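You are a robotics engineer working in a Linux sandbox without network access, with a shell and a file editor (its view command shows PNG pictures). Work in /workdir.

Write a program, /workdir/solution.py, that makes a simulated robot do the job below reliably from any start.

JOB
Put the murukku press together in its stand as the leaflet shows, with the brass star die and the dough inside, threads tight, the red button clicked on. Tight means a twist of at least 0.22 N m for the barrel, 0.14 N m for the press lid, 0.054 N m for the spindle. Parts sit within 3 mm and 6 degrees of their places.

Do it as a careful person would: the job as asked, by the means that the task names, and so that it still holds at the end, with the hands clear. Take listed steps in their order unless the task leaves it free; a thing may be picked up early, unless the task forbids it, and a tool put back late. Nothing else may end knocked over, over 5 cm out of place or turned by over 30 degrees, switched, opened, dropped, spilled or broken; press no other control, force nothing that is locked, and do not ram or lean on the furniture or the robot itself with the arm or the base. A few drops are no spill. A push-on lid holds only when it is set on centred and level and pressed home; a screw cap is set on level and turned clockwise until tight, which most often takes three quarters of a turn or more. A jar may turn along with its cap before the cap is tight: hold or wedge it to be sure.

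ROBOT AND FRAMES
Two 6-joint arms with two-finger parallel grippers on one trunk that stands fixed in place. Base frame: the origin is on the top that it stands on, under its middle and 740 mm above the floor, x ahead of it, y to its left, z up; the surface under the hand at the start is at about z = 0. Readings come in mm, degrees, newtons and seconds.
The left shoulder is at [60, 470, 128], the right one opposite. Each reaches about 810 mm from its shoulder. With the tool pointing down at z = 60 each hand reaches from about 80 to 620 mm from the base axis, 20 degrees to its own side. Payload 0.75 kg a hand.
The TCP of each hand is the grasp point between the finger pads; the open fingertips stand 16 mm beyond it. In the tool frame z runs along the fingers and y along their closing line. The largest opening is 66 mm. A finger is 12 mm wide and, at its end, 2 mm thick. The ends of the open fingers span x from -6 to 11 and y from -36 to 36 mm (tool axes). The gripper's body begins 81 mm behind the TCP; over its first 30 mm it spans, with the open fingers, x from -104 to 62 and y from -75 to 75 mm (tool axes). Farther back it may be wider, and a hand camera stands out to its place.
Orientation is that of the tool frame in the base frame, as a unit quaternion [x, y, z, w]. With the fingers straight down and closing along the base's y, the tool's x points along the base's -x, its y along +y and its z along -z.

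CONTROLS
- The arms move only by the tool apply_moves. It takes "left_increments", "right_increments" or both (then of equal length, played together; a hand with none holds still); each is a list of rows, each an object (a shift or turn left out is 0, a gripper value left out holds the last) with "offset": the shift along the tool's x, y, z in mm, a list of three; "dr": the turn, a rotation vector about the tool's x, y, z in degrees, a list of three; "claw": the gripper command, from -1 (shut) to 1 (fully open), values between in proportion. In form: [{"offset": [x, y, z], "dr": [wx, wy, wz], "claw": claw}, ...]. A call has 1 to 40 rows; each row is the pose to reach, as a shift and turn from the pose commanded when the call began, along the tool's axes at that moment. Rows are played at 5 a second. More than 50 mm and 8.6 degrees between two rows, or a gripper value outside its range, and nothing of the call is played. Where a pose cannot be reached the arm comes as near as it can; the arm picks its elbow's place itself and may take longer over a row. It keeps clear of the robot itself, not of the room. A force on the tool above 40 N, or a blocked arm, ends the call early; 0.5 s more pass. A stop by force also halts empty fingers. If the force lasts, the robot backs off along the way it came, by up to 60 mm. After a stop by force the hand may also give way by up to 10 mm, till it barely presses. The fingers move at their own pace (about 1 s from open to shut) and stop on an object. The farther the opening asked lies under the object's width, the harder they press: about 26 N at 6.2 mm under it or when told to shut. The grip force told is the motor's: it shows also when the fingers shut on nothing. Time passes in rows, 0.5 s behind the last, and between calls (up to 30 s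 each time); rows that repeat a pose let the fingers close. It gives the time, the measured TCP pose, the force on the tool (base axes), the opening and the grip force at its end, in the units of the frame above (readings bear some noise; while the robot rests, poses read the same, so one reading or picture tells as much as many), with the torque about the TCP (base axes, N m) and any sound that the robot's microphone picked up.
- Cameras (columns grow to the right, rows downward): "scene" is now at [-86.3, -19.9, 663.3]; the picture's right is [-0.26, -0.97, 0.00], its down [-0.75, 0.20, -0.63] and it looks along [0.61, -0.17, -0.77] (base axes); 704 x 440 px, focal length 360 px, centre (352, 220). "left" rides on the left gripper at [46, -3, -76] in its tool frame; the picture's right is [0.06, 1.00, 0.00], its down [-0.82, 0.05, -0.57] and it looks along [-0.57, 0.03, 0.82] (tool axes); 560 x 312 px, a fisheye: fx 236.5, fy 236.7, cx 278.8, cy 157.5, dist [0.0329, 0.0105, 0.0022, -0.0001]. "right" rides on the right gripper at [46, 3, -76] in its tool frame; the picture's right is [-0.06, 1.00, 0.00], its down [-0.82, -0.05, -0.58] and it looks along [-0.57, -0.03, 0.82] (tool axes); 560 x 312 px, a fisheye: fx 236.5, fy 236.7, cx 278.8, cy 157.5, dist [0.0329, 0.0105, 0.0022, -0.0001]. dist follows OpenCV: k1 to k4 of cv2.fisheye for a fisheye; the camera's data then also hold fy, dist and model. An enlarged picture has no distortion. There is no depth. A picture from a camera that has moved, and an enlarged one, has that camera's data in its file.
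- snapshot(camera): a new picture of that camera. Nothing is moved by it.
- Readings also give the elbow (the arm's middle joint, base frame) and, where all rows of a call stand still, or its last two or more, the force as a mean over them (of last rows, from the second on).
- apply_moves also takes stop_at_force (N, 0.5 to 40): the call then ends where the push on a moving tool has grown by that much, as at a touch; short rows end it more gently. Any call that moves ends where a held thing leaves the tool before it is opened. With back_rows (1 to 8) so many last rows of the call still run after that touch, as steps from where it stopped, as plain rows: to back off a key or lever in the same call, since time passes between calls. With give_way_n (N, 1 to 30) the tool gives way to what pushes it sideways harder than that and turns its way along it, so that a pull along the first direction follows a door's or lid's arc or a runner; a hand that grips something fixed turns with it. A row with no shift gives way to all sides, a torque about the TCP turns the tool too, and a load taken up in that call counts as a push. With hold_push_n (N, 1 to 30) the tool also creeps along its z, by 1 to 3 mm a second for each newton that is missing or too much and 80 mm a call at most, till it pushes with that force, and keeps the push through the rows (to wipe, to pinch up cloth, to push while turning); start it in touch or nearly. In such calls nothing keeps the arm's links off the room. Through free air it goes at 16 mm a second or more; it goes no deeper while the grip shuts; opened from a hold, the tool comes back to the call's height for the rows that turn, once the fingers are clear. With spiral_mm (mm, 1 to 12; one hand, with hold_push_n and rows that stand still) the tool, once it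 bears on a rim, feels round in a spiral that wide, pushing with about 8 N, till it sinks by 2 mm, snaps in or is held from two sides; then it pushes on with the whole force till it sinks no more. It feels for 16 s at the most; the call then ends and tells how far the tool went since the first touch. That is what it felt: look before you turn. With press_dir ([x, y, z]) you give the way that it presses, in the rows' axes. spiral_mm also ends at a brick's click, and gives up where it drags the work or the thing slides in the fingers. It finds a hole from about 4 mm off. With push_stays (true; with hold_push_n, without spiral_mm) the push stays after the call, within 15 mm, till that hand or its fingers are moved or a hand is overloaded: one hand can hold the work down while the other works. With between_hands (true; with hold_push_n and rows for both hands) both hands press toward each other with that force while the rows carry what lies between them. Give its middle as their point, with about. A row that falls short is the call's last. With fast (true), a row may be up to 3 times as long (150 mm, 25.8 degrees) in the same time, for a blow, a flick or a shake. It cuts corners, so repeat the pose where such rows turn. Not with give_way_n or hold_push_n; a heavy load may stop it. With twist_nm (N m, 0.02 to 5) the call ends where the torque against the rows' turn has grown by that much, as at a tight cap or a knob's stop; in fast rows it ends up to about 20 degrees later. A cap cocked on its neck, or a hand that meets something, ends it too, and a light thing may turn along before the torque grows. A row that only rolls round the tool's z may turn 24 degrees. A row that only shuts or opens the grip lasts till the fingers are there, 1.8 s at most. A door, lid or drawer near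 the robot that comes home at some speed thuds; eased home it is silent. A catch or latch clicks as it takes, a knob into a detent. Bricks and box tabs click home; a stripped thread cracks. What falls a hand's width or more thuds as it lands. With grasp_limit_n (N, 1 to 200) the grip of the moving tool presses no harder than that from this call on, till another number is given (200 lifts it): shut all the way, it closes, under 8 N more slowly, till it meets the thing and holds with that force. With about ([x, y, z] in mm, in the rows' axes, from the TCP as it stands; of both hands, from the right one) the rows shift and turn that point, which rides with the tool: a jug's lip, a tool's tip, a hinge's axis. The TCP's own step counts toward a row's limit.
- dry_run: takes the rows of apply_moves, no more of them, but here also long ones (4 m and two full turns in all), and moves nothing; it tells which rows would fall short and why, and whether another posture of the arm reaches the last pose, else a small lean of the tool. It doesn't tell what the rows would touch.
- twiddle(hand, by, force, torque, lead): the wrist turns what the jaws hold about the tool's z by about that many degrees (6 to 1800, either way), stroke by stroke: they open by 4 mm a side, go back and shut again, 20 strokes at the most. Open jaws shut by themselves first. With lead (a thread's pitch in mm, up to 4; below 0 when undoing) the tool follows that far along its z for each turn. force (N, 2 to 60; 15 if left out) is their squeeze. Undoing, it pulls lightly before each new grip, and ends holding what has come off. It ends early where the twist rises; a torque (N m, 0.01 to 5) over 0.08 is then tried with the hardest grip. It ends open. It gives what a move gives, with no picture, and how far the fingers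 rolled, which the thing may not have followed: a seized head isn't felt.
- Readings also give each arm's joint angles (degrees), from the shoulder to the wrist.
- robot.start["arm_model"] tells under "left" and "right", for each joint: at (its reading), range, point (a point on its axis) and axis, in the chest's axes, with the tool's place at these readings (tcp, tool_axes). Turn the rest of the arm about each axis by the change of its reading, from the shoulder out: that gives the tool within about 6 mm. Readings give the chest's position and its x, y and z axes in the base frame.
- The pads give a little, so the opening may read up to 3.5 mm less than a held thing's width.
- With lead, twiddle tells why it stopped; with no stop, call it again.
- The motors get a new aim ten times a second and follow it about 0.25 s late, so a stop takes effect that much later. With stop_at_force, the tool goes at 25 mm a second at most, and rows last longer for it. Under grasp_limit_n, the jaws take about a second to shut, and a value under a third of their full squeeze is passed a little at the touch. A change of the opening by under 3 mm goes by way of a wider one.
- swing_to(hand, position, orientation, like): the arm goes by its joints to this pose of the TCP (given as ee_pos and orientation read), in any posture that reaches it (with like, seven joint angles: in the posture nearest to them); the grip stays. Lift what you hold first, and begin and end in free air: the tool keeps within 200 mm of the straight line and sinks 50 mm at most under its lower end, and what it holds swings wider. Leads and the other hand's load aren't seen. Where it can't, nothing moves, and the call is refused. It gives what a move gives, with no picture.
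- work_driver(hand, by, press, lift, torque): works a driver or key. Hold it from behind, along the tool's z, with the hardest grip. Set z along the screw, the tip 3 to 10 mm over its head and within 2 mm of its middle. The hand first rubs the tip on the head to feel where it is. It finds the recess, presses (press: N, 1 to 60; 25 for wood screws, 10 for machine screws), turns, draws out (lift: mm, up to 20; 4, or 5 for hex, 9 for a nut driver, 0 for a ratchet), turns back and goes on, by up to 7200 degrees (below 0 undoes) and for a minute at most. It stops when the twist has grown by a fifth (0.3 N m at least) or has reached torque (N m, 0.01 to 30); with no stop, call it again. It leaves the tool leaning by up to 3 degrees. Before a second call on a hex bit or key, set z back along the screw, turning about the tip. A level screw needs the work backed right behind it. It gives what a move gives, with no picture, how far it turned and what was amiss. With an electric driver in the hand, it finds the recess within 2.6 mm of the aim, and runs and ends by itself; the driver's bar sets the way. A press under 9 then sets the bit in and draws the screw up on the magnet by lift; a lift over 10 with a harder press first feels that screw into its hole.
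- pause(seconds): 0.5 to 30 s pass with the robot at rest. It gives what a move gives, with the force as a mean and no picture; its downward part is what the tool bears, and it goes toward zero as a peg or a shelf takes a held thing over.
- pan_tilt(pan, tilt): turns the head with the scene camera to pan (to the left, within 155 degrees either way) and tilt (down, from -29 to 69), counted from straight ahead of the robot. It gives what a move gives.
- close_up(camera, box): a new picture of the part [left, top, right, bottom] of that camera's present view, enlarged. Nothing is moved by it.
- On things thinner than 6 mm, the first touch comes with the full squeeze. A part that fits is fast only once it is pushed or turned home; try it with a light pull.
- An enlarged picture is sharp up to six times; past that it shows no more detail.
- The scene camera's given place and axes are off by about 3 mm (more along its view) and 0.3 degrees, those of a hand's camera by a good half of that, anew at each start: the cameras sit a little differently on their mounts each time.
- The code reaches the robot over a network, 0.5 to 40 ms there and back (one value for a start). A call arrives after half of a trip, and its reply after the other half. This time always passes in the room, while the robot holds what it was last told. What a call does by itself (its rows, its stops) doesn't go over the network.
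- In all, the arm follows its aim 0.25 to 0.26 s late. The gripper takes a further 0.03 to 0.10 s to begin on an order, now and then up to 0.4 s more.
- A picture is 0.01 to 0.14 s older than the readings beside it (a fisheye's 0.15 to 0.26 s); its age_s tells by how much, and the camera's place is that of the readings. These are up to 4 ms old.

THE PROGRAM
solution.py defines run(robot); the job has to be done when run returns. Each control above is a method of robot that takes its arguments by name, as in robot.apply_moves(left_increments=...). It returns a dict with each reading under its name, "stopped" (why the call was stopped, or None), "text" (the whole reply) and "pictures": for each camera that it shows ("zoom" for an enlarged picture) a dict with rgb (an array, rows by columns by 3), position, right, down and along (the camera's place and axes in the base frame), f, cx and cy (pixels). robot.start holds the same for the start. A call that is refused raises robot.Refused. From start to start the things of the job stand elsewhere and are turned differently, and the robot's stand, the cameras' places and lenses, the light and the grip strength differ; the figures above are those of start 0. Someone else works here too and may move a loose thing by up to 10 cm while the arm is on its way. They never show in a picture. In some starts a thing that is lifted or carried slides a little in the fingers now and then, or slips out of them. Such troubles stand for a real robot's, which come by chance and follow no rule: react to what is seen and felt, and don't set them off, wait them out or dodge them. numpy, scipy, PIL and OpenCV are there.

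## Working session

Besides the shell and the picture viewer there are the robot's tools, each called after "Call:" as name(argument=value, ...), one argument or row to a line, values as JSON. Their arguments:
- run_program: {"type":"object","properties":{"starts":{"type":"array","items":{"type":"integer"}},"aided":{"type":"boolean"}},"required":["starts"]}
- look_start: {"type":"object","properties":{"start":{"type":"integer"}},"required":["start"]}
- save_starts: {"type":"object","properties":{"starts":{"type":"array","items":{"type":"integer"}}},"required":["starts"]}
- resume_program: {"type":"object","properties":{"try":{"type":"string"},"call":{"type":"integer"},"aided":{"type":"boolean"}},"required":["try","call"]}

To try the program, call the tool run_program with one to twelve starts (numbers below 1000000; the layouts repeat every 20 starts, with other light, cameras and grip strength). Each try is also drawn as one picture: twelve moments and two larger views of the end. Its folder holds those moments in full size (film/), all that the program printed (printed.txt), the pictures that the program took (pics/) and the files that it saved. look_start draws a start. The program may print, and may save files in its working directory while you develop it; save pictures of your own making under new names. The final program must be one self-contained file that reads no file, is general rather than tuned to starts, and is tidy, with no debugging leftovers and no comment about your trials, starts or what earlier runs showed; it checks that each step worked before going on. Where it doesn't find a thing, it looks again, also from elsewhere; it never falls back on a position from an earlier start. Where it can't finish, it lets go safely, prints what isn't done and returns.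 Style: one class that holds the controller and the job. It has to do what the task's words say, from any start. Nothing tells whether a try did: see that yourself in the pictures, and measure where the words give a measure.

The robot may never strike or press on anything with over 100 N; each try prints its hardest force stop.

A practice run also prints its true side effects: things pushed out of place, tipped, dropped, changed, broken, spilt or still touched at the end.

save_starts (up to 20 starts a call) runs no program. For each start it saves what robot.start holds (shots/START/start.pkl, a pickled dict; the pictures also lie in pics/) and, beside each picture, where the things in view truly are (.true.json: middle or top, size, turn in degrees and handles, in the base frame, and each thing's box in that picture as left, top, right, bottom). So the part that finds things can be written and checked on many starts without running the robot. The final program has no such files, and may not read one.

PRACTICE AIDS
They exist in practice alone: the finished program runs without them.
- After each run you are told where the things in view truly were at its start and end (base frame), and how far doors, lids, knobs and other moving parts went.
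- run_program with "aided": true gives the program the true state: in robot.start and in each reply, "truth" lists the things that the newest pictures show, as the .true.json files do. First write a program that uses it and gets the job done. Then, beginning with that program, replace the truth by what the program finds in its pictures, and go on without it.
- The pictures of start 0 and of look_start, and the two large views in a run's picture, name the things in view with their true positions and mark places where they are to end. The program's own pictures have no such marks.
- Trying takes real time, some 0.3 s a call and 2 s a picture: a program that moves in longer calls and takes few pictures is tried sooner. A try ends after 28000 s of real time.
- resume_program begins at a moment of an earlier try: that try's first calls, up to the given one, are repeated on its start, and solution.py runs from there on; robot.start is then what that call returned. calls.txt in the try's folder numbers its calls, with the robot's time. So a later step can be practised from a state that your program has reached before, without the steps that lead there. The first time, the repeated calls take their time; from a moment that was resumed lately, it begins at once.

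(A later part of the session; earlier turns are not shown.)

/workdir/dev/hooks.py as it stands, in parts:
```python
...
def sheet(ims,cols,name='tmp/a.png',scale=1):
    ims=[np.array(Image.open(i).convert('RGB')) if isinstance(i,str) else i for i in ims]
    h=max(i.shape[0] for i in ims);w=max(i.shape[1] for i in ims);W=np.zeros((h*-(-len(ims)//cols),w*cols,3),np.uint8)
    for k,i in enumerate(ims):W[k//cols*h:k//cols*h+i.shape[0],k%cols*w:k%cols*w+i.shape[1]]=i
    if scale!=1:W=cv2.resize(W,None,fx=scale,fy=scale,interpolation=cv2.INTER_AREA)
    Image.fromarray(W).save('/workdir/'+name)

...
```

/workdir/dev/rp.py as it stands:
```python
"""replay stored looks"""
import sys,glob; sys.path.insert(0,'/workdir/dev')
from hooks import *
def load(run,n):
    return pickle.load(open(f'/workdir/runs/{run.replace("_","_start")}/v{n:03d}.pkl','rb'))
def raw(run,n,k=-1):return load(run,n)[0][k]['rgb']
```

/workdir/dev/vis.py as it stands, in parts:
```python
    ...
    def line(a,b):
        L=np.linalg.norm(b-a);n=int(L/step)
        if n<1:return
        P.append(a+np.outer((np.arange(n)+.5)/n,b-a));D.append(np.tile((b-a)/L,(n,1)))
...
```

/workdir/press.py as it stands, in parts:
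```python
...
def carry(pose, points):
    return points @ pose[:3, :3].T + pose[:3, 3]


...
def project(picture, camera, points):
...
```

View /workdir/tmp/a.png

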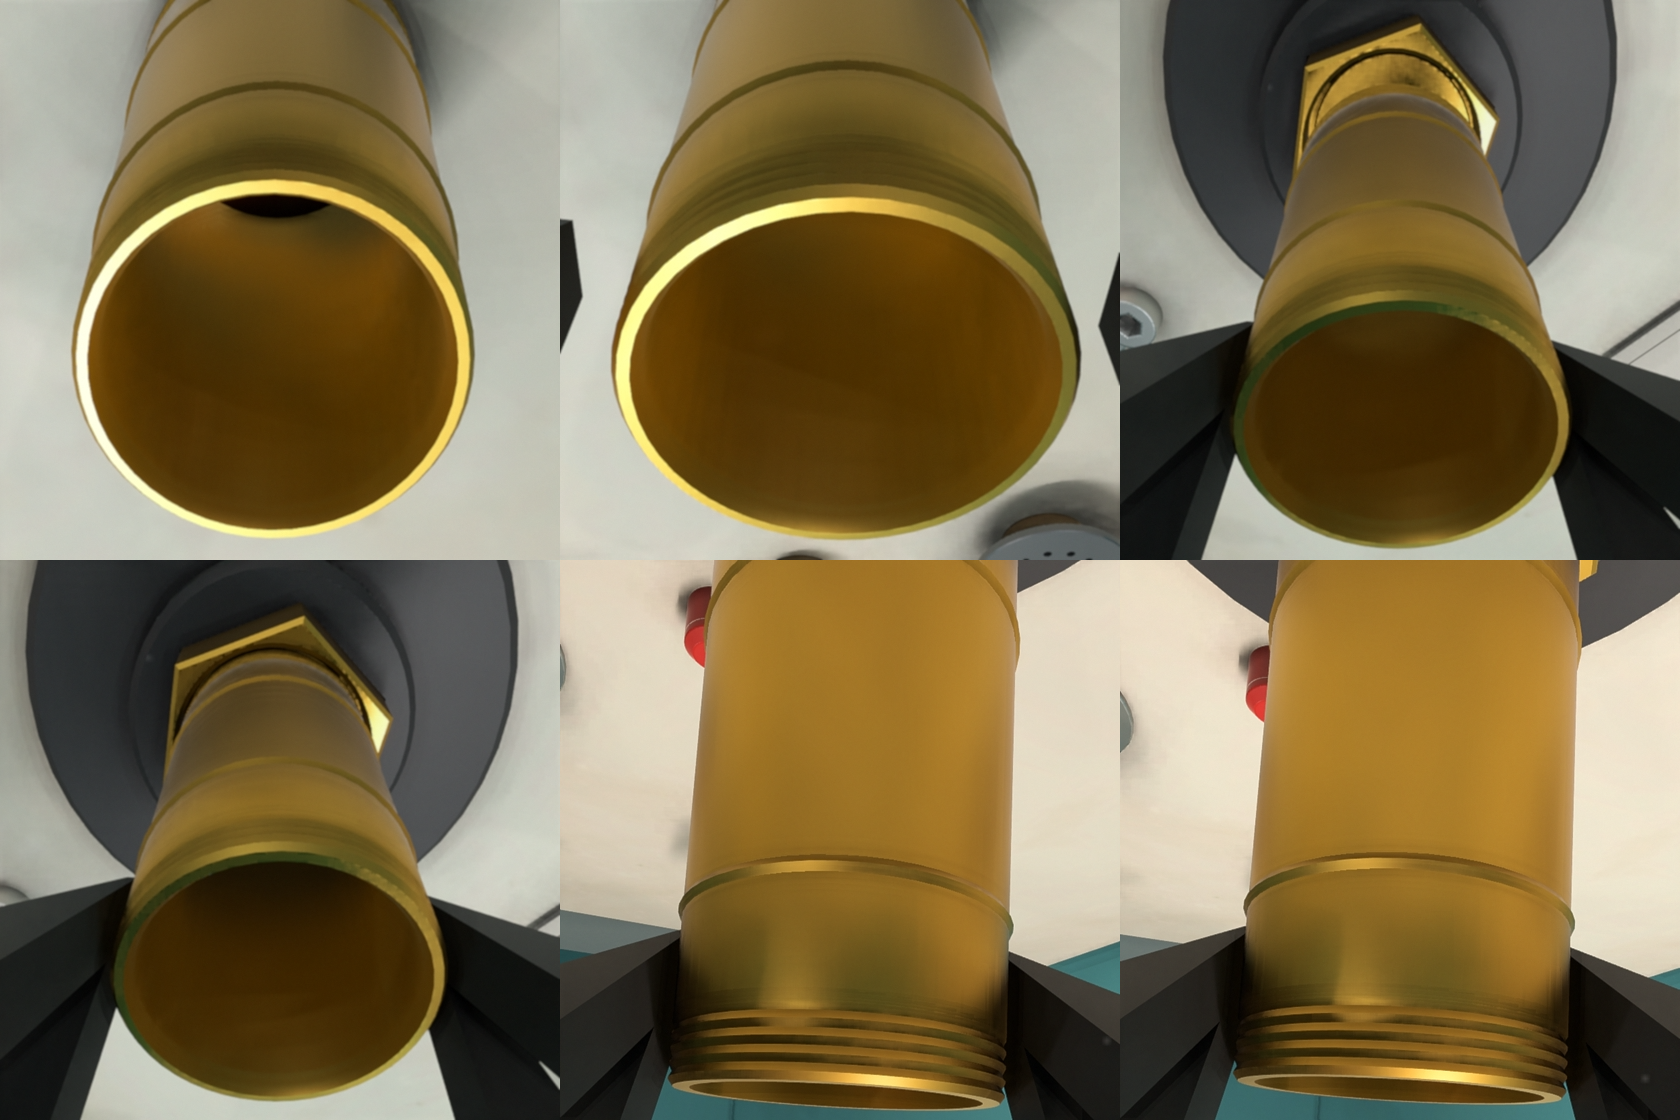

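View /workdir/tmp/b.png

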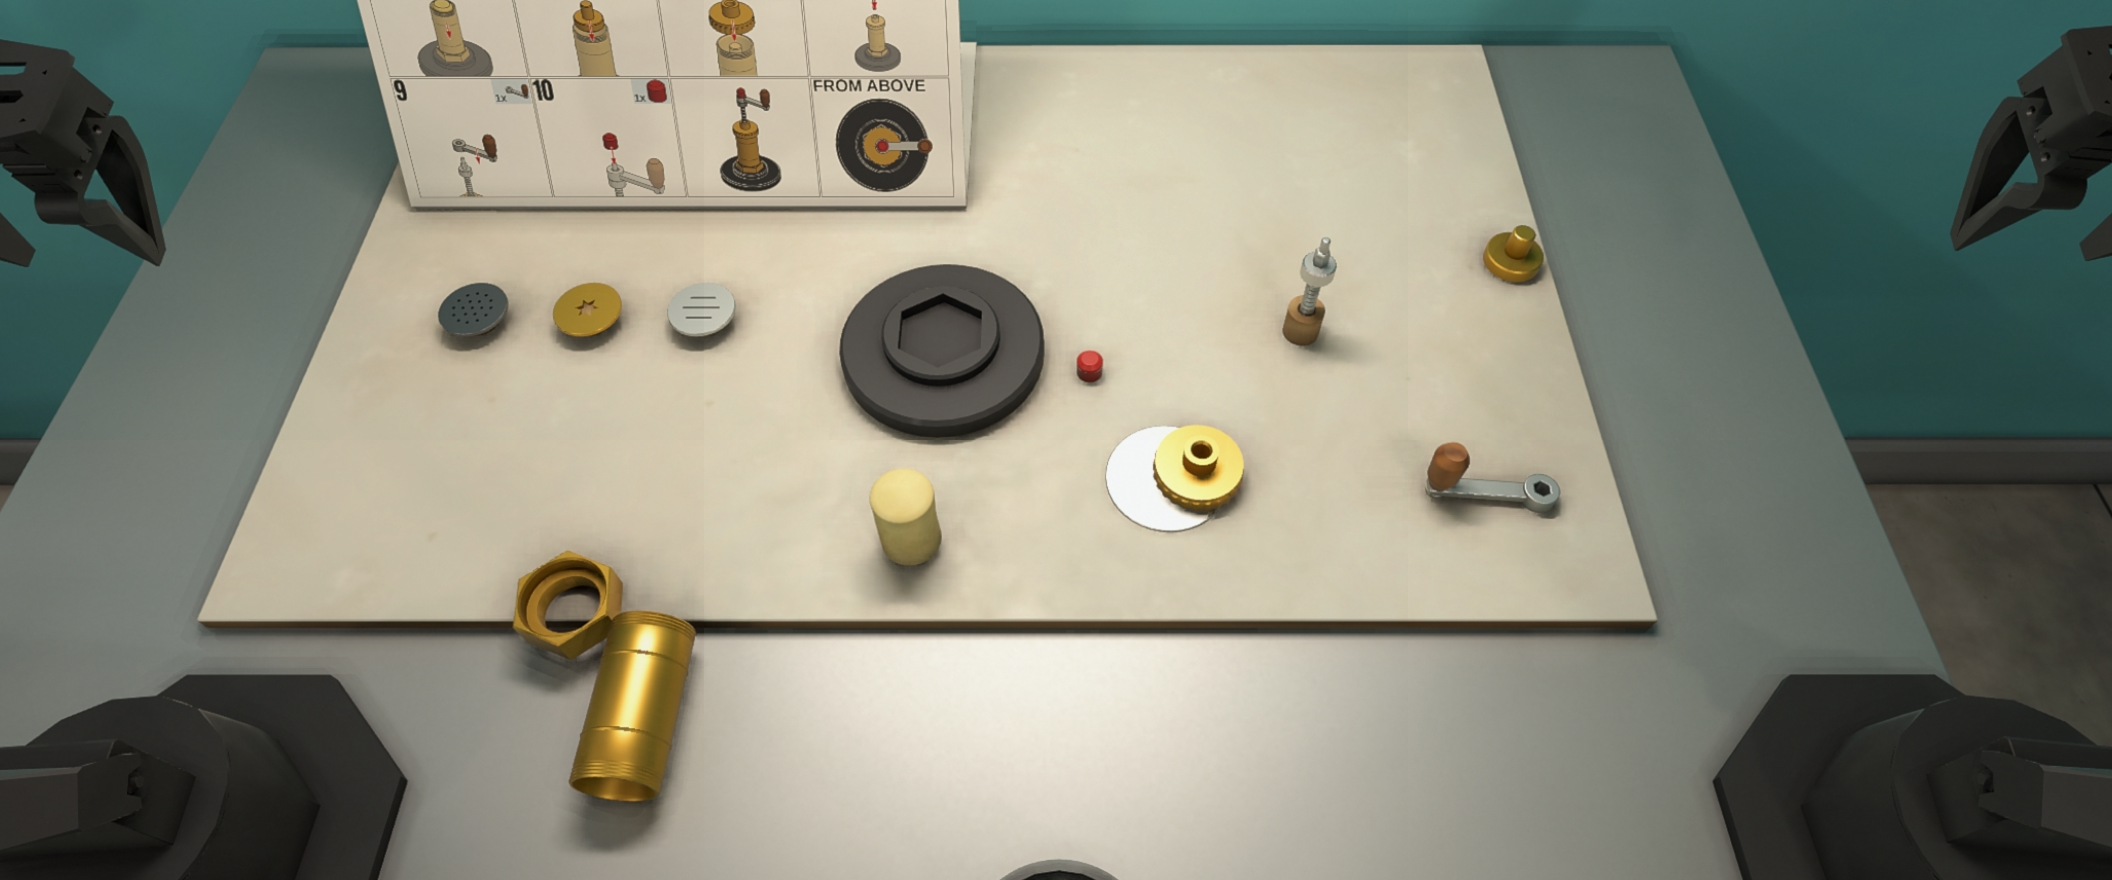

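```bash
cd /workdir; cat > /tmp/x.py <<'E'
import sys; sys.path.insert(0,'/workdir/dev')
from rp import *
def unwrap(run,n,name,k=-1,r=24.2,zs=np.arange(-3,99,0.15),span=60):
    pics,cam,poses,scr=load(run,n);p=pics[k];P=poses[name]
    e=carry(inv(P),cam[:3,3]);a0=np.arctan2(e[1],e[0]);a=a0+np.radians(np.linspace(-span,span,120))
    pts=np.stack(np.broadcast_arrays(r*np.cos(a)[None],r*np.sin(a)[None],zs[::-1,None]),-1)
    u=project(p,cam,carry(P,pts)).astype(np.float32)
    im=cv2.remap(p['rgb'],u,None,cv2.INTER_LINEAR)
    for z in range(0,100,5):
        y=int((zs[-1]-z)/0.15);cv2.line(im,(0,y),(8,y),(255,0,0),1);cv2.putText(im,str(z),(10,y+4),0,.35,(255,255,255))
    return im
a=[unwrap('022_11',n,'barrel') for n in (23,24,25,27)]+[unwrap('022_11',23,'barrel',0)]
import re
for run in ('022_0','022_1','022_2','022_8','022_14','022_16','022_18'):
    L=[l for l in open(f'/workdir/runs/{run.replace("_","_start")}/looks.txt') if 'barrel:' in l and ' cup dH' in l]
    n=int(L[1].split()[0][1:]);print(run,L[1][:170]);a.append(unwrap(run,n,'barrel'))
sheet(a,12)
E
python3 /tmp/x.py
```

```text
022_0 v33 c108 l cup dH [-0.1 -0.9  0.2] 0.2d cup:0.89/409 barrel:0.99/578 rest 0.67 held [393.4 33.4 57.2] tilt -0.5,-0.7 yaw -11 T[394.0, 30.0] z[57.0, 153.0] y35 t1

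022_1 v24 c90 l cup dH [ 0.1 -0.8 -1. ] 0.5d cup:0.94/423 barrel:0.99/569 rest 0.69 held [394.1 79.9 53.0] tilt -0.2,0.1 yaw -29 T[395.0, 81.0] z[53.0, 149.0] y-110 t0

022_2 v27 c100 l cup dH [ 0.2  0.7 -2. ] 0.7d cup:0.92/365 barrel:0.96/580 rest 0.68 held [398.8 82.4 57.5] tilt 0.3,-0.5 yaw -19 T[396.0, 81.0] z[59.0, 154.0] y168 t1

022_8 v28 c102 l cup dH [-0.5  0.2  0.1] 0.4d cup:0.96/378 barrel:0.98/574 rest 0.64 held [399.2 30.6 53.8] tilt -0.2,0.1 yaw -10 T[395.0, 29.0] z[53.0, 149.0] y-90 t0

022_14 v26 c91 l cup dH [-0.2 -0.6 -1.6] 0.2d cup:0.91/437 barrel:0.98/547 rest 0.72 held [395.1 -22.4 54.5] tilt -1.5,1.8 yaw 9 T[396.0, -22.0] z[54.0, 151.0] y-131 t2

022_16 v27 c90 l cup dH [-0.5 -1.3  0.2] 0.2d cup:0.96/434 barrel:0.99/575 rest 0.68 held [350.3 30.0 57.4] tilt -0.8,1.3 yaw 10 T[345.0, 28.0] z[56.0, 153.0] y47 t2

022_18 v32 c113 l cup dH [-0.6  1.1 -1. ] 0.3d cup:0.91/373 barrel:1.00/571 rest 0.63 held [396.2 79.7 55.5] tilt 0.2,0.4 yaw 10 T[396.0, 79.0] z[56.0, 152.0] y-77 t1
```

View /workdir/tmp/a.png

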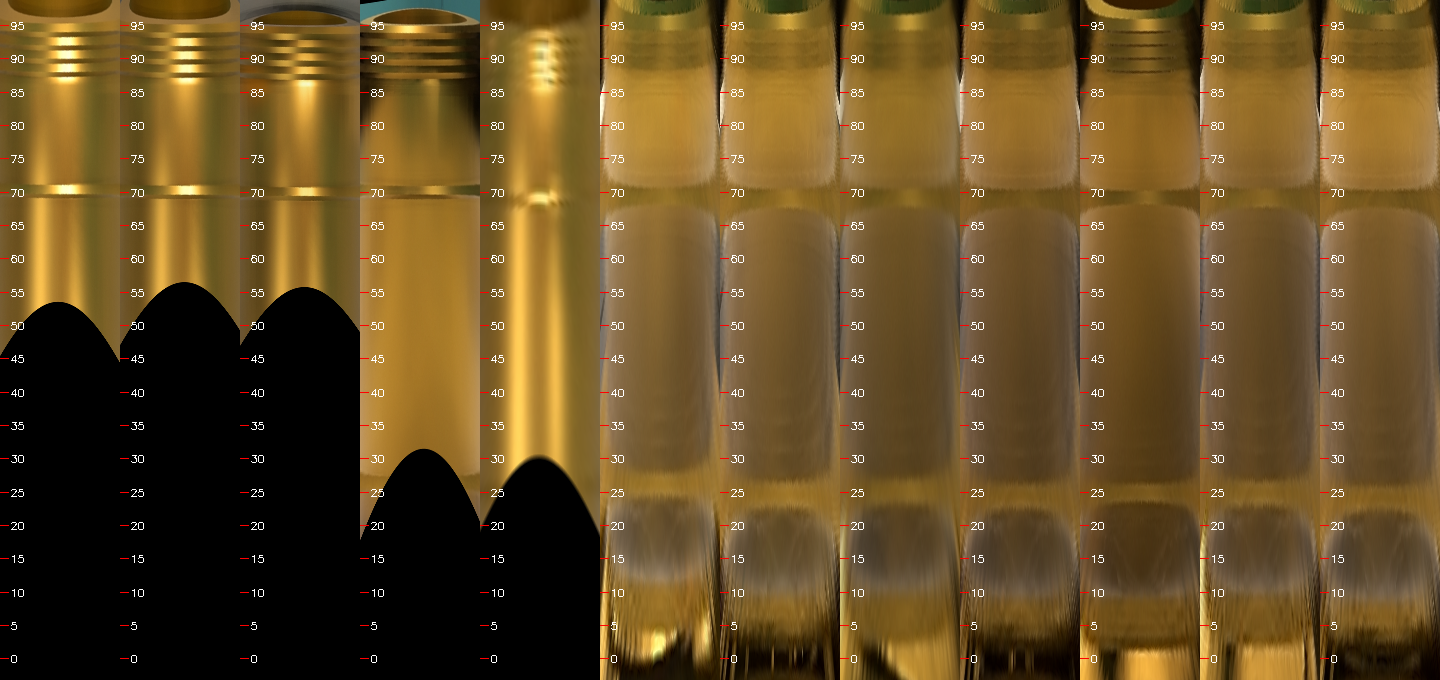

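```bash
cd /workdir; for s in 2 4 18 16 0; do echo == $s; sed -n '/FLATS/,/PLAN button/p' runs/022_start$s/log.txt | sed 's/stops so far: [0-9], the hardest at [0-9]* N//' | cut -c1-190 | head -32; done; grep -h 'CHECK' runs/02[12]_start*/log.txt | awk '{$1=$2=$3="";print}' | sort | cut -c1-150 | sed 's/np.float64//; s/array//' | cut -c1-70 | pr -2 -t -w150
```

```text
== 2
c506 t870 v131 FLATS {'flats': (np.float64(0.875968992248062), 129)} 24.8 T[395.0, 80.0] z[143.0, 237.0] y-93 t0
c506 t870 v131 PLAN crank direct 6.25 right [ 50.  32.  51.  31.  57. -42.] pitch 50
c517 t896 v134 took F[-1.3, -0.1, -5.9] Mz-0.05 w21.5 [441.3 -359.9 46.4] tilt 0.2,0.9 yaw 91  crank:T[437.0, -326.0] z[44.0, 91.0] y93 t0
c536 t918 v138 fed F[1.8, 1.1, 3.0] Mz0.0 w21.5 [398.2 80.9 232.5] tilt -0.2,-0.1 yaw 85  crank:T[398.0, 114.0] z[230.0, 278.0] y85 t1
c540 t923 v139   bear 3 F[-5.7, -7.6, 5.3] Mz0.03 w21.5 [398.8 83.5 229.3] tilt -0.4,-1.3 yaw 85 
c546 t929 v141   bear 3 F[0.0, 1.2, 8.9] Mz-0.02 w21.5 [398.9 83.5 229.0] tilt -0.2,-1.6 yaw 84 
c551 t934 v143   bear 3 F[-6.1, -7.9, 6.3] Mz-0.13 w21.3 [398.8 82.9 228.3] tilt 0.6,-1.5 yaw 92 
c559 t942 v145   bear 3 F[-2.5, -5.1, 6.2] Mz0.01 w21.3 [399.2 81.8 228.6] tilt -0.4,-0.6 yaw 77 
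c567 t949 v147   bear 3 F[-1.0, -2.8, 6.0] Mz0.08 w21.2 [399.3 80.1 227.6] tilt -0.8,-0.4 yaw 84 
c577 t959 v149   bear 3 F[-4.3, -4.6, 5.4] Mz-0.01 w21.2 [398.7 80.2 227.5] tilt -0.2,-0.6 yaw 99 
c591 t973 v152   bear 3 F[-1.7, -1.4, 7.6] Mz0.03 w21.2 [397.8 82.2 228.6] tilt -0.0,-1.2 yaw 71 
c608 t990 v155   bear 3 F[-1.2, -3.5, 7.3] Mz-0.1 w21.3 [400.1 83.8 227.7] tilt 0.5,-1.6 yaw 105 
c622 t1007 v158   bear 3 F[-0.4, -1.5, 7.1] Mz0.14 w19.6 [401.0 81.5 221.3] tilt -0.5,-0.2 yaw 64 
c624 t1009 v159   bear 4 F[-1.8, -1.7, 7.9] Mz0.03 w19.6 [396.3 80.5 218.7] tilt 0.6,-0.5 yaw 65 
c625 t1010 v159   bear 6 F[-2.2, -3.0, 11.3] Mz0.1 w19.6 [398.3 81.8 217.9] tilt 0.8,-1.0 yaw 65 
c626 t1011 v159   bear 8 F[-1.7, -3.7, 13.9] Mz0.07 w19.6 [401.1 82.6 217.1] tilt 0.9,-1.5 yaw 64 
c628 t1013 v160   bear 0 F[-1.0, -2.1, 3.4] Mz0.01 w19.6 [397.3 80.7 216.7] tilt 1.4,-1.4 yaw 65 
c632 t1016 v161 CHECK crank (array([-0.2, -0.3,  0.5]), np.float64(0.634546996851183)) T[403.0, 113.0] z[215.0, 263.0] y76 t1
c632 t1016 v161 PLAN button direct 5.24 right [58. 35. 40.  2. 65. -2.] pitch 40
== 4
c507 t818 v133 FLATS {'flats': (np.float64(0.8396946564885496), 131)} 27.1 T[395.0, 80.0] z[143.0, 237.0] y-92 t0
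c507 t818 v133 PLAN crank RELAY 1.22 right [ 68.  31.  80.   2.  60. -13.] pitch 10
c521 t853 v138 took F[-0.2, -0.6, -5.2] Mz-0.03 w19.7 [363.0 -47.7 43.9] tilt -6.0,-0.8 yaw -96  crank:T[360.0, -78.0] z[44.0, 93.0] y-97 t3
c527 t862 v140   bear 2 F[-1.8, -1.9, 6.7] Mz-0.05 w19.9 [214.5 65.9 12.7] tilt 0.2,-0.0 yaw -60 
c528 t864 v140   bear 0 F[-0.3, -0.1, 7.1] Mz-0.09 w19.9 [214.5 65.8 12.7] tilt 0.2,-0.1 yaw -60 
c532 t866 v141 PLAN crank direct 1.76 left [52. 18. 61. -7. 81. 19.] pitch 20
c542 t889 v144 took F[-0.8, 0.2, -4.6] Mz0.05 w21.5 [211.9 69.9 47.1] tilt 1.6,-3.1 yaw -57  crank:T[235.0, 40.0] z[45.0, 93.0] y-58 t1
c555 t904 v149 fed F[6.4, -8.1, 3.7] Mz-0.08 w21.5 [391.8 79.8 233.8] tilt -0.4,0.3 yaw -33  crank:T[423.0, 60.0] z[230.0, 284.0] y-34 t5
c569 t917 v151   bear 3 F[-3.2, 1.6, 10.8] Mz-0.04 w21.5 [393.0 79.4 229.7] tilt -0.9,0.7 yaw -33 
c575 t923 v153   bear 3 F[-4.4, 4.9, 9.4] Mz-0.02 w21.5 [392.5 79.8 228.9] tilt -1.0,0.8 yaw -33 
c581 t929 v155   bear 3 F[-2.8, 2.6, 10.6] Mz-0.07 w21.2 [393.3 81.2 229.1] tilt -1.2,0.6 yaw -26 
c597 t944 v158   bear 3 F[-2.3, 4.4, 5.6] Mz0.11 w20.5 [395.2 79.3 226.9] tilt -0.8,0.4 yaw -40 
c610 t957 v161   bear 3 F[-1.0, 2.5, 6.2] Mz-0.09 w19.9 [395.2 79.9 227.1] tilt -0.7,0.6 yaw -33 
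c625 t970 v164   bear 3 F[-4.4, 5.0, 5.2] Mz-0.09 w19.8 [394.5 79.2 226.5] tilt -0.6,0.3 yaw -19 
c637 t983 v167   bear 3 F[-4.7, 3.0, 5.5] Mz0.1 w19.8 [394.1 79.1 227.3] tilt -0.5,0.3 yaw -47 
c647 t996 v170   bear 3 F[-1.2, -1.2, 3.1] Mz0.01 w19.8 [395.4 80.6 219.1] tilt -0.4,-0.4 yaw -12 
c649 t998 v171   bear 4 F[-2.8, 1.2, 6.5] Mz0.1 w19.8 [393.5 80.6 214.9] tilt 0.8,-2.0 yaw -12 
c650 t999 v171   bear 6 F[-1.7, 0.4, 10.4] Mz0.05 w19.8 [395.1 79.7 214.8] tilt 0.3,-2.5 yaw -12 
c651 t1000 v171   bear 8 F[-1.2, 0.6, 14.0] Mz-0.09 w19.8 [396.9 78.6 214.7] tilt -0.6,-3.0 yaw -13 
c653 t1003 v172   bear 0 F[-1.5, 1.4, 5.9] Mz-0.07 w19.8 [397.6 77.2 214.9] tilt -0.1,-3.8 yaw -14 
c657 t1006 v173 CHECK crank (array([-2.1, -0.1,  0.9]), np.float64(2.204616632493999)) T[427.0, 70.0] z[214.0, 262.0] y-17 t1
c666 t1016 v174 survey cpu 247 stand [392.8 80.8 12.0] tilt 0.0,-0.0 yaw 30 T[396.0, 80.0] z[12.0, 40.0] y-90 t0 | button [ 463. -194.   12.]
c666 t1016 v174 PLAN button direct 4.68 right [59. 34. 41.  1. 64. -2.] pitch 40
== 18
c411 t712 v107 FLATS {'flats': (np.float64(0.9921875), 128)} 29.5 T[395.0, 80.0] z[143.0, 237.0] y-90 t0
c411 t712 v107 PLAN crank RELAY 1.20 right [ 71.  29.  83.   2.  58. -10.] pitch 10
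c422 t747 v110 took F[-0.7, -0.3, -5.3] Mz0.05 w19.5 [394.1 -314.6 49.3] tilt -1.3,0.0 yaw -168  crank:T[359.0, -320.0] z[48.0, 96.0] y-168 t1
c428 t759 v112   bear 2 F[-0.8, -2.0, 15.7] Mz0.03 w19.5 [253.2 66.0 13.5] tilt -0.3,0.0 yaw -120 
c429 t760 v112   bear 0 F[-0.8, -2.6, 12.2] Mz0.02 w19.5 [253.2 66.1 13.5] tilt -0.3,0.0 yaw -120 
c433 t763 v113 PLAN crank direct 2.15 left [52. 19. 60. -7. 82. 21.] pitch 20
c449 t792 v119 took F[-1.2, -0.4, -4.9] Mz-0.06 w21.8 [253.3 71.6 46.3] tilt -1.6,-2.3 yaw -120  crank:T[236.0, 42.0] z[42.0, 90.0] y-120 t1
c528 t870 v153 fed F[6.5, -6.6, 7.0] Mz-0.05 w21.8 [396.8 78.6 241.2] tilt -0.7,1.1 yaw -31  crank:T[425.0, 62.0] z[236.0, 291.0] y-31 t5
c528 t870 v153 TROUBLE Trouble('the crank does not go into the spindle') ['fit:1539', 'put_in:1391', 'feed:1339']
the crank does not go into the spindle
c528 t870 v153 recover [('crank', 21.8), (None, 66.2)]
c535 t883 v155   bear 2 F[-1.4, 2.5, 9.4] Mz0.01 w21.8 [226.4 67.2 15.3] tilt -0.2,0.5 yaw -70 
c536 t884 v155   bear 0 F[-1.4, 3.0, 6.7] Mz0.03 w21.8 [226.4 67.2 15.3] tilt -0.2,0.5 yaw -70 
c540 t887 v156 PLAN crank direct 1.78 left [52. 19. 60. -7. 82. 21.] pitch 20
c549 t897 v159 took F[-0.3, 0.0, -4.7] Mz0.01 w21.7 [224.6 68.6 49.6] tilt 0.8,-2.9 yaw -70  crank:T[237.0, 38.0] z[47.0, 95.0] y-69 t0
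c567 t915 v166 fed F[4.5, -9.3, 4.0] Mz0.07 w21.7 [395.6 78.7 234.1] tilt -0.2,0.0 yaw -31  crank:T[424.0, 61.0] z[230.0, 283.0] y-31 t5
c580 t927 v168   bear 3 F[-3.5, 2.5, 11.2] Mz-0.02 w21.7 [395.3 78.1 229.5] tilt -0.8,0.7 yaw -31 
c585 t932 v170   bear 3 F[-1.0, -0.8, 12.5] Mz-0.01 w21.7 [397.0 79.0 229.2] tilt -1.1,0.8 yaw -31 
c591 t938 v172   bear 3 F[-1.2, 0.6, 10.2] Mz-0.1 w21.7 [397.2 80.2 229.0] tilt -0.9,0.8 yaw -23 
c605 t951 v175   bear 3 F[-0.4, 1.9, 13.7] Mz0.01 w21.6 [398.3 76.9 228.7] tilt -0.8,0.9 yaw -38 
c610 t957 v177   bear 3 F[-0.3, 4.5, 12.0] Mz-0.08 w21.6 [397.3 79.7 228.3] tilt -1.1,0.5 yaw -31 
c623 t969 v180   bear 3 F[-1.3, 0.7, 9.7] Mz0.09 w21.6 [399.4 77.4 229.6] tilt -1.4,0.7 yaw -17 
c633 t981 v183   bear 3 F[-4.0, 4.6, 5.9] Mz0.05 w21.6 [398.6 77.9 226.4] tilt -0.5,0.6 yaw -44 
c650 t1000 v186   bear 3 F[-1.1, -0.8, 6.4] Mz-0.03 w21.6 [396.1 79.3 224.1] tilt -0.0,0.6 yaw -9 
c662 t1016 v189   bear 3 F[0.7, -1.1, 3.2] Mz0.03 w19.7 [396.9 79.0 224.1] tilt -0.5,0.6 yaw -51 
c677 t1034 v192   bear 3 F[-1.0, 0.2, 6.6] Mz0.06 w19.7 [398.9 78.7 227.4] tilt -0.9,0.3 yaw -3 
c683 t1043 v194   bear 3 F[0.0, 0.3, 7.6] Mz-0.06 w19.6 [399.0 78.3 227.2] tilt -0.5,0.8 yaw -31 
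c692 t1052 v196   bear 3 F[-1.5, 1.0, 6.6] Mz-0.03 w19.6 [399.0 78.1 225.4] tilt -1.7,-0.0 yaw -24 
c704 t1065 v199   bear 3 F[-5.1, 4.1, 4.8] Mz0.07 w19.5 [400.5 77.8 225.6] tilt 0.6,0.7 yaw -37 
c715 t1076 v202   bear 3 F[-3.2, 4.7, 5.0] Mz-0.09 w19.4 [400.1 78.6 227.8] tilt -0.9,0.4 yaw -30 
c716 t1076 v203 TROUBLE Trouble('the crank does not go onto the hexagon') ['fit:1539', 'put_in:1395', 'seat_crank:1442']
the crank does not go onto the hexagon
== 16
c431 t728 v117 FLATS {'flats': (np.float64(0.9285714285714286), 126)} 5.0 T[345.0, 30.0] z[143.0, 237.0] y-55 t0
c431 t728 v117 PLAN crank direct 3.24 right [59. 26. 52.  3. 72. -6.] pitch 30
c445 t754 v122 took F[-0.2, -1.0, -5.7] Mz-0.01 w21.7 [362.3 -263.3 45.9] tilt 1.5,-0.5 yaw -88  crank:T[357.0, -300.0] z[45.0, 92.0] y-88 t0
c460 t773 v126 fed F[7.8, 13.4, 4.2] Mz0.06 w21.7 [351.0 33.2 233.7] tilt -0.3,-0.2 yaw -115  crank:T[332.0, -5.0] z[237.0, 285.0] y-116 t1
c471 t784 v128   bear 3 F[0.6, 2.4, 14.1] Mz0.05 w18.7 [348.8 34.5 227.4] tilt -0.7,-0.9 yaw -115 
c474 t792 v129 TROUBLE Trouble('the right arm was stopped in row 9 (right hand): the force on the tool passed its limit at 42 N (the readings are from after the stop); the commanded pose is 
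the right arm was stopped in row 9 (right hand): the force on the tool passed its limit at 42 N (the readings are from after the stop); the commanded pose is now the measured one
c474 t792 v129 recover [(None, 65.9), ('crank', 19.2)]
the crank has shifted in the fingers
c477 t800 v130 recover [(None, 65.9), ('crank', 18.3)]
c484 t808 v132   bear 2 F[1.3, 10.9, -0.7] Mz-0.15 w18.6 [170.5 -9.6 44.3] tilt 2.1,-2.5 yaw 11 
c485 t809 v132   bear 0 F[1.0, 10.1, -1.2] Mz-0.1 w18.6 [174.7 -8.0 56.8] tilt 3.2,-3.3 yaw 17 
the crank is not where it was
c489 t811 v133 recover [(None, 65.9), (None, 33.3)]
c500 t824 v134 survey cpu 204 stand [349.5 33.4 12.0] tilt -0.0,-0.0 yaw 31 T[345.0, 30.0] z[12.0, 40.0] y-90 t0 | crank [170.7 -24.7 21.8] tilt 38.2,-42.7 yaw 40 | button [ 501. -106.   12.
c500 t824 v134 PLAN crank RELAY 6.19 right [ 91.  48.  62. -46.  92. 119.] pitch 50
c509 t846 v138 TROUBLE Trouble('the crank is not where it was') ['fit:1539', 'put_in:1380', 'take:1293', 'look:1030']
the crank is not where it was
c509 t846 v138 recover [(None, 65.9), (None, 44.7)]
c520 t857 v139 survey cpu 217 stand [349.5 33.4 12.0] tilt -0.0,-0.0 yaw 31 T[345.0, 30.0] z[12.0, 40.0] y-90 t0 | crank [170.7 -24.7 21.9] tilt 38.2,-42.7 yaw 40 | button [ 501. -106.   12.
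c520 t857 v139 PLAN crank RELAY 6.18 right [ 91.  48.  62. -46.  92. 119.] pitch 50
c537 t886 v146 took F[-0.4, -1.1, -5.6] Mz-0.01 w20.0 [168.0 -29.1 54.8] tilt 38.2,-42.6 yaw 40  crank:T[202.0, -25.0] z[39.0, 69.0] y41 t87
c543 t900 v148   bear 2 F[-1.7, -1.7, 8.3] Mz-0.1 w19.9 [174.2 -33.9 15.3] tilt -0.8,-0.2 yaw 60 
c544 t901 v148   bear 0 F[-2.9, -8.9, 8.2] Mz0.01 w19.9 [174.4 -33.8 15.3] tilt -0.9,-0.1 yaw 60 
c548 t904 v149 PLAN crank direct 1.98 left [57. 20. 58. -1. 82.  2.] pitch 20
c567 t940 v156 took F[-0.2, 1.1, -4.9] Mz-0.02 w21.7 [173.5 -29.3 42.0] tilt -1.8,-1.4 yaw 61  crank:T[186.0, -3.0] z[40.0, 88.0] y59 t1
c610 t977 v166 fed F[7.3, -11.5, 3.5] Mz0.05 w21.7 [350.9 34.5 232.0] tilt 0.2,-0.0 yaw 125  crank:T[346.0, 66.0] z[224.0, 273.0] y126 t1
c623 t988 v168   bear 3 F[-5.8, 9.0, -5.1] Mz-0.07 w21.7 [354.6 34.0 216.4] tilt 0.1,-0.9 yaw 126 
c625 t990 v169   bear 4 F[-1.9, 2.7, -1.2] Mz-0.08 w21.7 [353.7 31.4 208.1] tilt 0.5,-1.3 yaw 126 
c626 t991 v169   bear 6 F[-4.1, 4.4, -1.3] Mz-0.08 w21.7 [355.6 32.0 191.9] tilt 1.6,-3.2 yaw 126 
c627 t992 v169   bear 8 F[-4.0, 5.0, -1.8] Mz-0.08 w21.7 [357.2 32.7 169.2] tilt 3.3,-5.6 yaw 126 
c629 t994 v170   bear 0 F[-7.5, 9.3, -5.0] Mz0.06 w21.7 [360.6 34.8 171.0] tilt 2.7,-5.9 yaw 126 
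== 0
c494 t810 v127 FLATS {'flats': (np.float64(0.4857142857142857), 105)} 24.6 T[395.0, 30.0] z[143.0, 237.0] y-57 t0
c494 t810 v127 PLAN crank RELAY 6.42 right [ 89.  47.  64. -42.  97. 125.] pitch 50
c502 t838 v129 TROUBLE Trouble('the right arm was stopped in row 4 (right hand): the force on the tool passed its limit at 42 N (the readings are from after the stop); the commanded pose is 
the right arm was stopped in row 4 (right hand): the force on the tool passed its limit at 42 N (the readings are from after the stop); the commanded pose is now the measured one
c502 t838 v129 recover [(None, 65.3), (None, 44.1)]
c504 t840 v129 PLAN crank RELAY 6.42 right [ 88.  46.  67. -43.  95. 125.] pitch 50
c513 t855 v132 took F[0.4, 0.5, -5.5] Mz0.02 w20.4 [202.9 -278.8 59.8] tilt -50.9,-25.8 yaw 128  crank:T[173.0, -264.0] z[31.0, 74.0] y117 t87
c520 t876 v134   bear 2 F[-2.2, -4.3, 12.1] Mz-0.03 w20.6 [251.0 37.0 13.5] tilt -1.3,0.3 yaw -120 
c521 t878 v134   bear 0 F[-2.7, -3.1, 11.2] Mz0.04 w20.6 [251.1 37.0 13.5] tilt -1.3,0.3 yaw -120 
c525 t880 v135 PLAN crank direct 3.04 left [55. 29. 44. -7. 88. 19.] pitch 20
c542 t913 v141 took F[0.0, 0.6, -5.4] Mz0.01 w21.6 [251.5 42.7 49.1] tilt -2.0,-3.9 yaw -121  crank:T[236.0, 10.0] z[43.0, 91.0] y-121 t1
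c552 t926 v144 fed F[6.0, -10.3, 5.8] Mz-0.09 w21.6 [392.8 32.2 233.2] tilt 0.5,-0.4 yaw -36  crank:T[422.0, 9.0] z[228.0, 280.0] y-36 t3
c563 t936 v146   bear 3 F[-1.7, 2.0, 7.5] Mz0.0 w21.6 [394.5 31.4 228.0] tilt -0.9,0.7 yaw -35 
c570 t943 v149   bear 3 F[-2.8, 4.8, 3.4] Mz-0.13 w18.7 [394.2 32.9 222.9] tilt -0.6,0.2 yaw -36 
c587 t959 v152   bear 3 F[-2.6, 2.1, 9.0] Mz-0.09 w18.7 [393.0 31.0 227.4] tilt -0.6,0.6 yaw -29 
c596 t968 v155   bear 3 F[-2.4, 0.0, 10.2] Mz0.08 w18.7 [393.9 30.7 226.9] tilt -0.3,0.7 yaw -43 
c611 t980 v158   bear 3 F[-1.6, 2.5, 5.7] Mz-0.1 w18.7 [395.8 32.1 224.7] tilt 0.0,0.8 yaw -35 
c624 t992 v161   bear 3 F[-4.1, 2.1, 6.1] Mz0.14 w18.7 [395.5 31.8 226.4] tilt -1.0,-0.0 yaw -22 
c638 t1009 v164   bear 3 F[0.1, 0.6, 7.7] Mz-0.04 w18.7 [395.9 31.9 228.7] tilt -1.3,1.2 yaw -49 
c653 t1026 v167   bear 3 F[-3.4, 1.5, 6.8] Mz0.09 w18.7 [394.3 32.2 227.2] tilt -1.0,0.4 yaw -15 
c670 t1045 v170   bear 3 F[-1.8, 4.2, 12.1] Mz-0.02 w18.7 [397.9 33.6 230.0] tilt -0.5,1.0 yaw -56 
c687 t1067 v173   bear 3 F[-1.1, -4.9, 11.7] Mz-0.08 w18.7 [387.7 36.7 207.5] tilt 0.1,-2.2 yaw -7 
c689 t1069 v174   bear 4 F[-0.1, -3.9, 12.4] Mz-0.1 w18.7 [383.5 35.9 212.3] tilt -1.2,-3.7 yaw -7 
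c690 t1070 v174   bear 6 F[-0.3, -5.1, 15.7] Mz-0.09 w18.7 [383.8 37.8 212.0] tilt -2.0,-4.1 yaw -7 
c691 t1071 v174   bear 8 F[0.3, -5.3, 18.0] Mz-0.07 w18.7 [384.3 39.5 211.5] tilt -2.9,-4.9 yaw -7 
c693 t1074 v175   bear 0 F[0.9, -7.3, 10.3] Mz-0.12 w19.2 [382.1 38.8 214.1] tilt -5.4,-3.6 yaw -5 
c700 t1079 v177 CHECK crank None T[424.0, 10.0] z[207.0, 265.0] y-34 t7
c700 t1079 v177 TROUBLE Trouble('the crank does not sit right') ['fit:1539', 'check:1532']
the crank does not sit right
c700 t1079 v177 recover [(None, 34.1), (None, 65.8)]
c711 t1091 v178 survey cpu 263 stand [393.8 32.9 12.0] tilt -0.0,-0.0 yaw 29 T[396.0, 30.0] z[12.0, 40.0] y-90 t0 | crank NONE | button [293. -65.  12.]
c716 t1104 v180 PLAN crank RELAY 5.57 right [ 82.  41.  66. -25.  90. -54.] pitch 30
   CHECK barrel (([ 0. , 0.2, -0.6]), (0.5999956855787538)) T[395.0, 8	      CHECK lid (([ 0.1, -0.6, -1.8]), (0.3426516193678232)) T[395.0, 80.
   CHECK barrel (([ 0.1, -0.6, 1. ]), (0.6403984325784785)) T[395.0, 8	      CHECK lid (([ 0.1, -0.6, 0.2]), (0.6676252096950444)) T[395.0, 80.0
   CHECK barrel (([ 0.2, -0.2, -2.1]), (0.6049889762526921)) T[396.0,	      CHECK lid (([ 0.3, -0.4, -2. ]), (0.4749623821056108)) T[345.0, 30.
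   CHECK barrel (([ 0.3, -0.2, -8. ]), (2.0846017704132747)) T[395.0,	      CHECK lid (([ 0.4, -0.3, -3.4]), (0.11847000119660663)) T[395.0, 80
   CHECK barrel (([ 0.7, -0.5, -3.3]), (0.81927195136902)) T[395.0, 30	      CHECK lid (([ 0.5, 0.5, -2.9]), (0.3637714064915448)) T[395.0, 30.0
   CHECK barrel (([-0. , -0.1, -3.1]), (1.0114042428080297)) T[345.0,	      CHECK lid (([ 0.6, -0.2, 1.4]), (0.34150013877233015)) T[395.0, 30.
   CHECK barrel (([-0. , 1.1, 2.3]), (1.3890709966559611)) T[395.0, 30	      CHECK lid (([ 0.7, -0.7, -1.7]), (0.5400450547968065)) T[345.0, 30.
   CHECK barrel (([-0.1, 0.8, -0.4]), (0.3419668572531955)) T[395.0, 8	      CHECK lid (([ 0.8, -0.4, -1.6]), (0.37142581294767907)) T[395.0, 80
   CHECK barrel (([-0.2, 0.3, -0.3]), (0.7741693056111101)) T[395.0, 3	      CHECK lid (([ 0.9, 0.9, -1.8]), (0.6367978284281902)) T[395.0, -20.
   CHECK barrel (([-0.2, 0.6, -1.8]), (0.9363606710581366)) T[395.0, 8	      CHECK lid (([ 1., 1., -3.]), (0.6629775037888601)) T[395.0, 30.0] z
   CHECK barrel (([-0.3, -0.2, -0.8]), (0.7232246797918902)) T[395.0,	      CHECK lid (([ 2.2, 1.9, -5.4]), (1.3442158120265835)) T[395.0, -20.
   CHECK barrel (([-0.5, -0.1, -1.1]), (0.4156028972751674)) T[395.0,	      CHECK lid (([-0. , 0.1, -0.4]), (0.3950230892478852)) T[395.0, 80.0
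   CHECK barrel (([-0.5, -0.2, -2.3]), (0.3504192889867361)) T[394.0,	      CHECK lid (([-0.3, -0.1, -0.1]), (0.029692826432156965)) T[395.0, 8
   CHECK barrel (([-0.5, 0.5, 1.4]), (0.7998780659984553)) T[395.0, 80	      CHECK lid (([-0.8, -0.5, 0.4]), (0.24199123870729725)) T[395.0, 80.
   CHECK barrel (([-0.6, 1.2, -7.9]), (1.2986287041257853)) T[395.0, 8	      CHECK lid (([-1.3, 0.4, -0.8]), (0.2006870087644034)) T[395.0, 80.0
   CHECK barrel (([-0.6, 1.3, 0.7]), (0.7768510216625386)) T[345.0, 30	      CHECK lid (([-1.3, 0.5, 1. ]), (0.46189215325250754)) T[395.0, 80.0
   CHECK barrel (([-0.7, 0.9, -0.6]), (1.1311125632892953)) T[395.0, 8	      CHECK lid (([-1.4, 1.9, -1.6]), (0.8867730749362578)) T[395.0, 30.0
   CHECK barrel (([-0.9, 0.3, -0.4]), (1.2640666707367119)) T[345.0, 3	      CHECK lid (([0. , 0.5, 1.3]), (0.24825050245279684)) T[395.0, 80.0]
   CHECK barrel (([-0.9, 0.9, -8. ]), (2.4945620305071765)) T[395.0, 8	      CHECK piston (([ 0.2, 0.3, -0.8]), (0.2488348533352055)) T[345.0, 3
   CHECK barrel (([-1. , 1. , -8.5]), (2.356854335188313)) T[394.0, 79	      CHECK piston (([ 0.3, -0.3, -0.1]), (0.23472063014570396)) T[395.0,
   CHECK barrel (([-1.1, -2.6, -3. ]), (2.1904613714333396)) T[395.0,	      CHECK piston (([ 0.3, 0.3, -1.7]), (0.2773272971515433)) T[395.0, 3
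   CHECK barrel (([-1.1, 0.4, -0.3]), (0.45610951782410597)) T[395.0,	      CHECK piston (([ 0.6, -0.9, -3. ]), (0.0573250038109819)) T[395.0,
   CHECK barrel (([-1.4, 1.3, -1.6]), (0.9876047223209212)) T[395.0, 3	      CHECK piston (([ 0.6, -1.3, -0.4]), (0.5387884925148125)) T[395.0,
   CHECK barrel (([-1.5, 1.3, -6.3]), (0.88547364574192)) T[394.0, 80.	      CHECK piston (([ 0.9, -0.6, -1.5]), (0.2637819292677644)) T[396.0,
   CHECK barrel (([-1.6, 1.1, -8.4]), (1.7622280492369937)) T[394.0, 8	      CHECK piston (([ 0.9, 0.4, -0.3]), (0.3956655081904664)) T[396.0, 8
   CHECK barrel None T[340.0, 38.0] z[51.0, 158.0] y-119 t13		      CHECK piston (([ 1. , 0.8, -1.8]), (0.5398394672682196)) T[396.0, -
   CHECK button (([ 0.1, 0.3, -1.1]), (0.8764713919491045)) T[395.0, 8	      CHECK piston (([ 1.3, -0.8, -2.7]), (0.09957856952770314)) T[396.0,
   CHECK button (([ 0.2, -0.3, 0.8]), (0.8835967457798218)) T[395.0, 7	      CHECK spindle (([ 0.1, 1.6, -3.3]), (0.9022479443769826)) T[395.0,
   CHECK button (([-0. , 0.2, -1.7]), (1.3021258123084432)) T[394.0, 8	      CHECK spindle (([ 0.9, -1.5, -2.2]), (0.19818559805672684)) T[395.0
   CHECK crank (([ 1. , -0.3, -1.4]), (4.641662798751084)) T[365.0, 96	      CHECK spindle (([ 0.9, 0.6, -1.8]), (1.2626459465762319)) T[395.0,
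   CHECK crank (([-0.2, -0.3, 0.5]), (0.634546996851183)) T[403.0, 113	      CHECK spindle (([ 0.9, 1.3, -0.1]), (0.5741386685958748)) T[395.0,
   CHECK crank (([-2.1, -0.1, 0.9]), (2.204616632493999)) T[427.0, 70.	      CHECK spindle (([ 1.3, 1.4, -4.6]), (0.822362058917916)) T[395.0, 3
   CHECK crank None T[307.0, 177.0] z[9.0, 37.0] y-33 t87		      CHECK spindle (([ 1.4, 0.5, -2.5]), (0.9005339337502888)) T[345.0,
   CHECK crank None T[424.0, 10.0] z[207.0, 265.0] y-34 t7		      CHECK spindle (([ 1.4, 0.8, -1.2]), (0.72994474078553)) T[395.0, 80
   CHECK cup (([ 0. , -0.4, -1.7]), (0.1374570881952276)) T[345.0, 31.	      CHECK spindle (([ 1.7, 0.8, -1.1]), (0.31515054707597173)) T[395.0,
   CHECK cup (([ 0. , -0.4, -2.5]), (0.051332417993712715)) T[395.0, 8	      CHECK spindle (([-0.1, -0. , 0. ]), (0.45086518879838405)) T[395.0,
   CHECK cup (([ 0.2, -0.6, -2.1]), (0.2364717572879329)) T[395.0, 80.	      CHECK spindle (([-0.1, 0.3, 0.5]), (0.7815198169290825)) T[395.0, 8
   CHECK cup (([ 0.2, -0.6, -2.3]), (0.13553321443915134)) T[395.0, 80	      CHECK spindle (([-0.9, 1.3, 2.3]), (0.5628955840510949)) T[395.0, 8
   CHECK cup (([ 0.2, -1.1, -2.5]), (0.20229446636002726)) T[395.0, 30	      CHECK spindle (([-1.2, 1.2, 2.2]), (1.0806012937011076)) T[345.0, 3
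   CHECK cup (([ 0.3, -0.6, -2.8]), (0.15973941150776083)) T[395.0, -2	      CHECK spindle (([2.3, 3.8, 0.5]), (0.9134027151574711)) T[395.0, -2
   CHECK cup (([ 0.3, 0.7, -2.4]), (0.13758136401216492)) T[345.0, 30.	      CHECK spindle None T[395.0, 80.0] z[159.0, 253.0] y-131 t0
   CHECK cup (([ 0.4, -0.5, -3.5]), (0.5226693054003263)) T[395.0, 30.	      CHECK star die (([ 0. , -0. , -0.9]), (1.9994492023692458)) T[394.0
   CHECK cup (([ 0.4, -0.9, -1. ]), (0.0616513199876379)) T[395.0, 80.	      CHECK star die (([ 0. , -0.1, 0.1]), (1.6532336784105237)) T[395.0,
   CHECK cup (([ 0.6, -0.6, -2.5]), (0.0682011177311897)) T[395.0, 80.	      CHECK star die (([ 0. , -0.2, -0.6]), (0.41302524998152323)) T[345.
   CHECK cup (([ 0.6, -0.9, -2.1]), (0.10234463147024983)) T[395.0, 80	      CHECK star die (([ 0. , 1. , -0.5]), (3.8917699658285447)) T[394.0,
   CHECK cup (([-0.3, -0.8, -1.6]), (0.16202007526343667)) T[394.0, 80	      CHECK star die (([ 0.1, -0.3, -1.4]), (3.1470456105751303)) T[394.0
   CHECK dough (([ 0.1, -0.4, -1.7]), (4.0392003723431085)) T[395.0, 2	      CHECK star die (([ 0.3, -0.3, -0.9]), (2.2675255402408485)) T[395.0
   CHECK dough (([ 0.7, -0.9, -4.9]), (2.485485870853253)) T[394.0, 81	      CHECK star die (([ 0.3, -0.5, -0.9]), (0.7949278022388673)) T[395.0
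   CHECK dough (([-0.2, 0.7, -3.1]), (5.487091597995013)) T[395.0, -21	      CHECK star die (([ 0.3, -1.1, -1.2]), (2.7579880875521146)) T[344.0
   CHECK dough (([-0.4, 2.3, -5.4]), (2.695137980114275)) T[395.0, 80.	      CHECK star die (([ 0.4, -0.5, -0.7]), (2.8306684560760513)) T[395.0
   CHECK dough (([-0.9, 0.7, 0.3]), (0.8481128331327172)) T[394.0, 78.	      CHECK star die (([-0. , -0. , -0.9]), (2.2562319400804816)) T[394.0
   CHECK dough (([-1.1, 2.4, -2.9]), (4.470288043558375)) T[344.0, 30.	      CHECK star die (([-0.3, 0.4, 0.1]), (6.26921059406191)) T[394.0, 81
   CHECK dough (([-1.7, -1. , -5.6]), (3.4189244878981584)) T[393.0, 8	      CHECK star die (([-0.8, 1.5, 0.7]), (3.2382693116799213)) T[395.0,
   CHECK dough (([-1.9, 0.5, -1.5]), (2.9488350594730655)) T[393.0, 31
```

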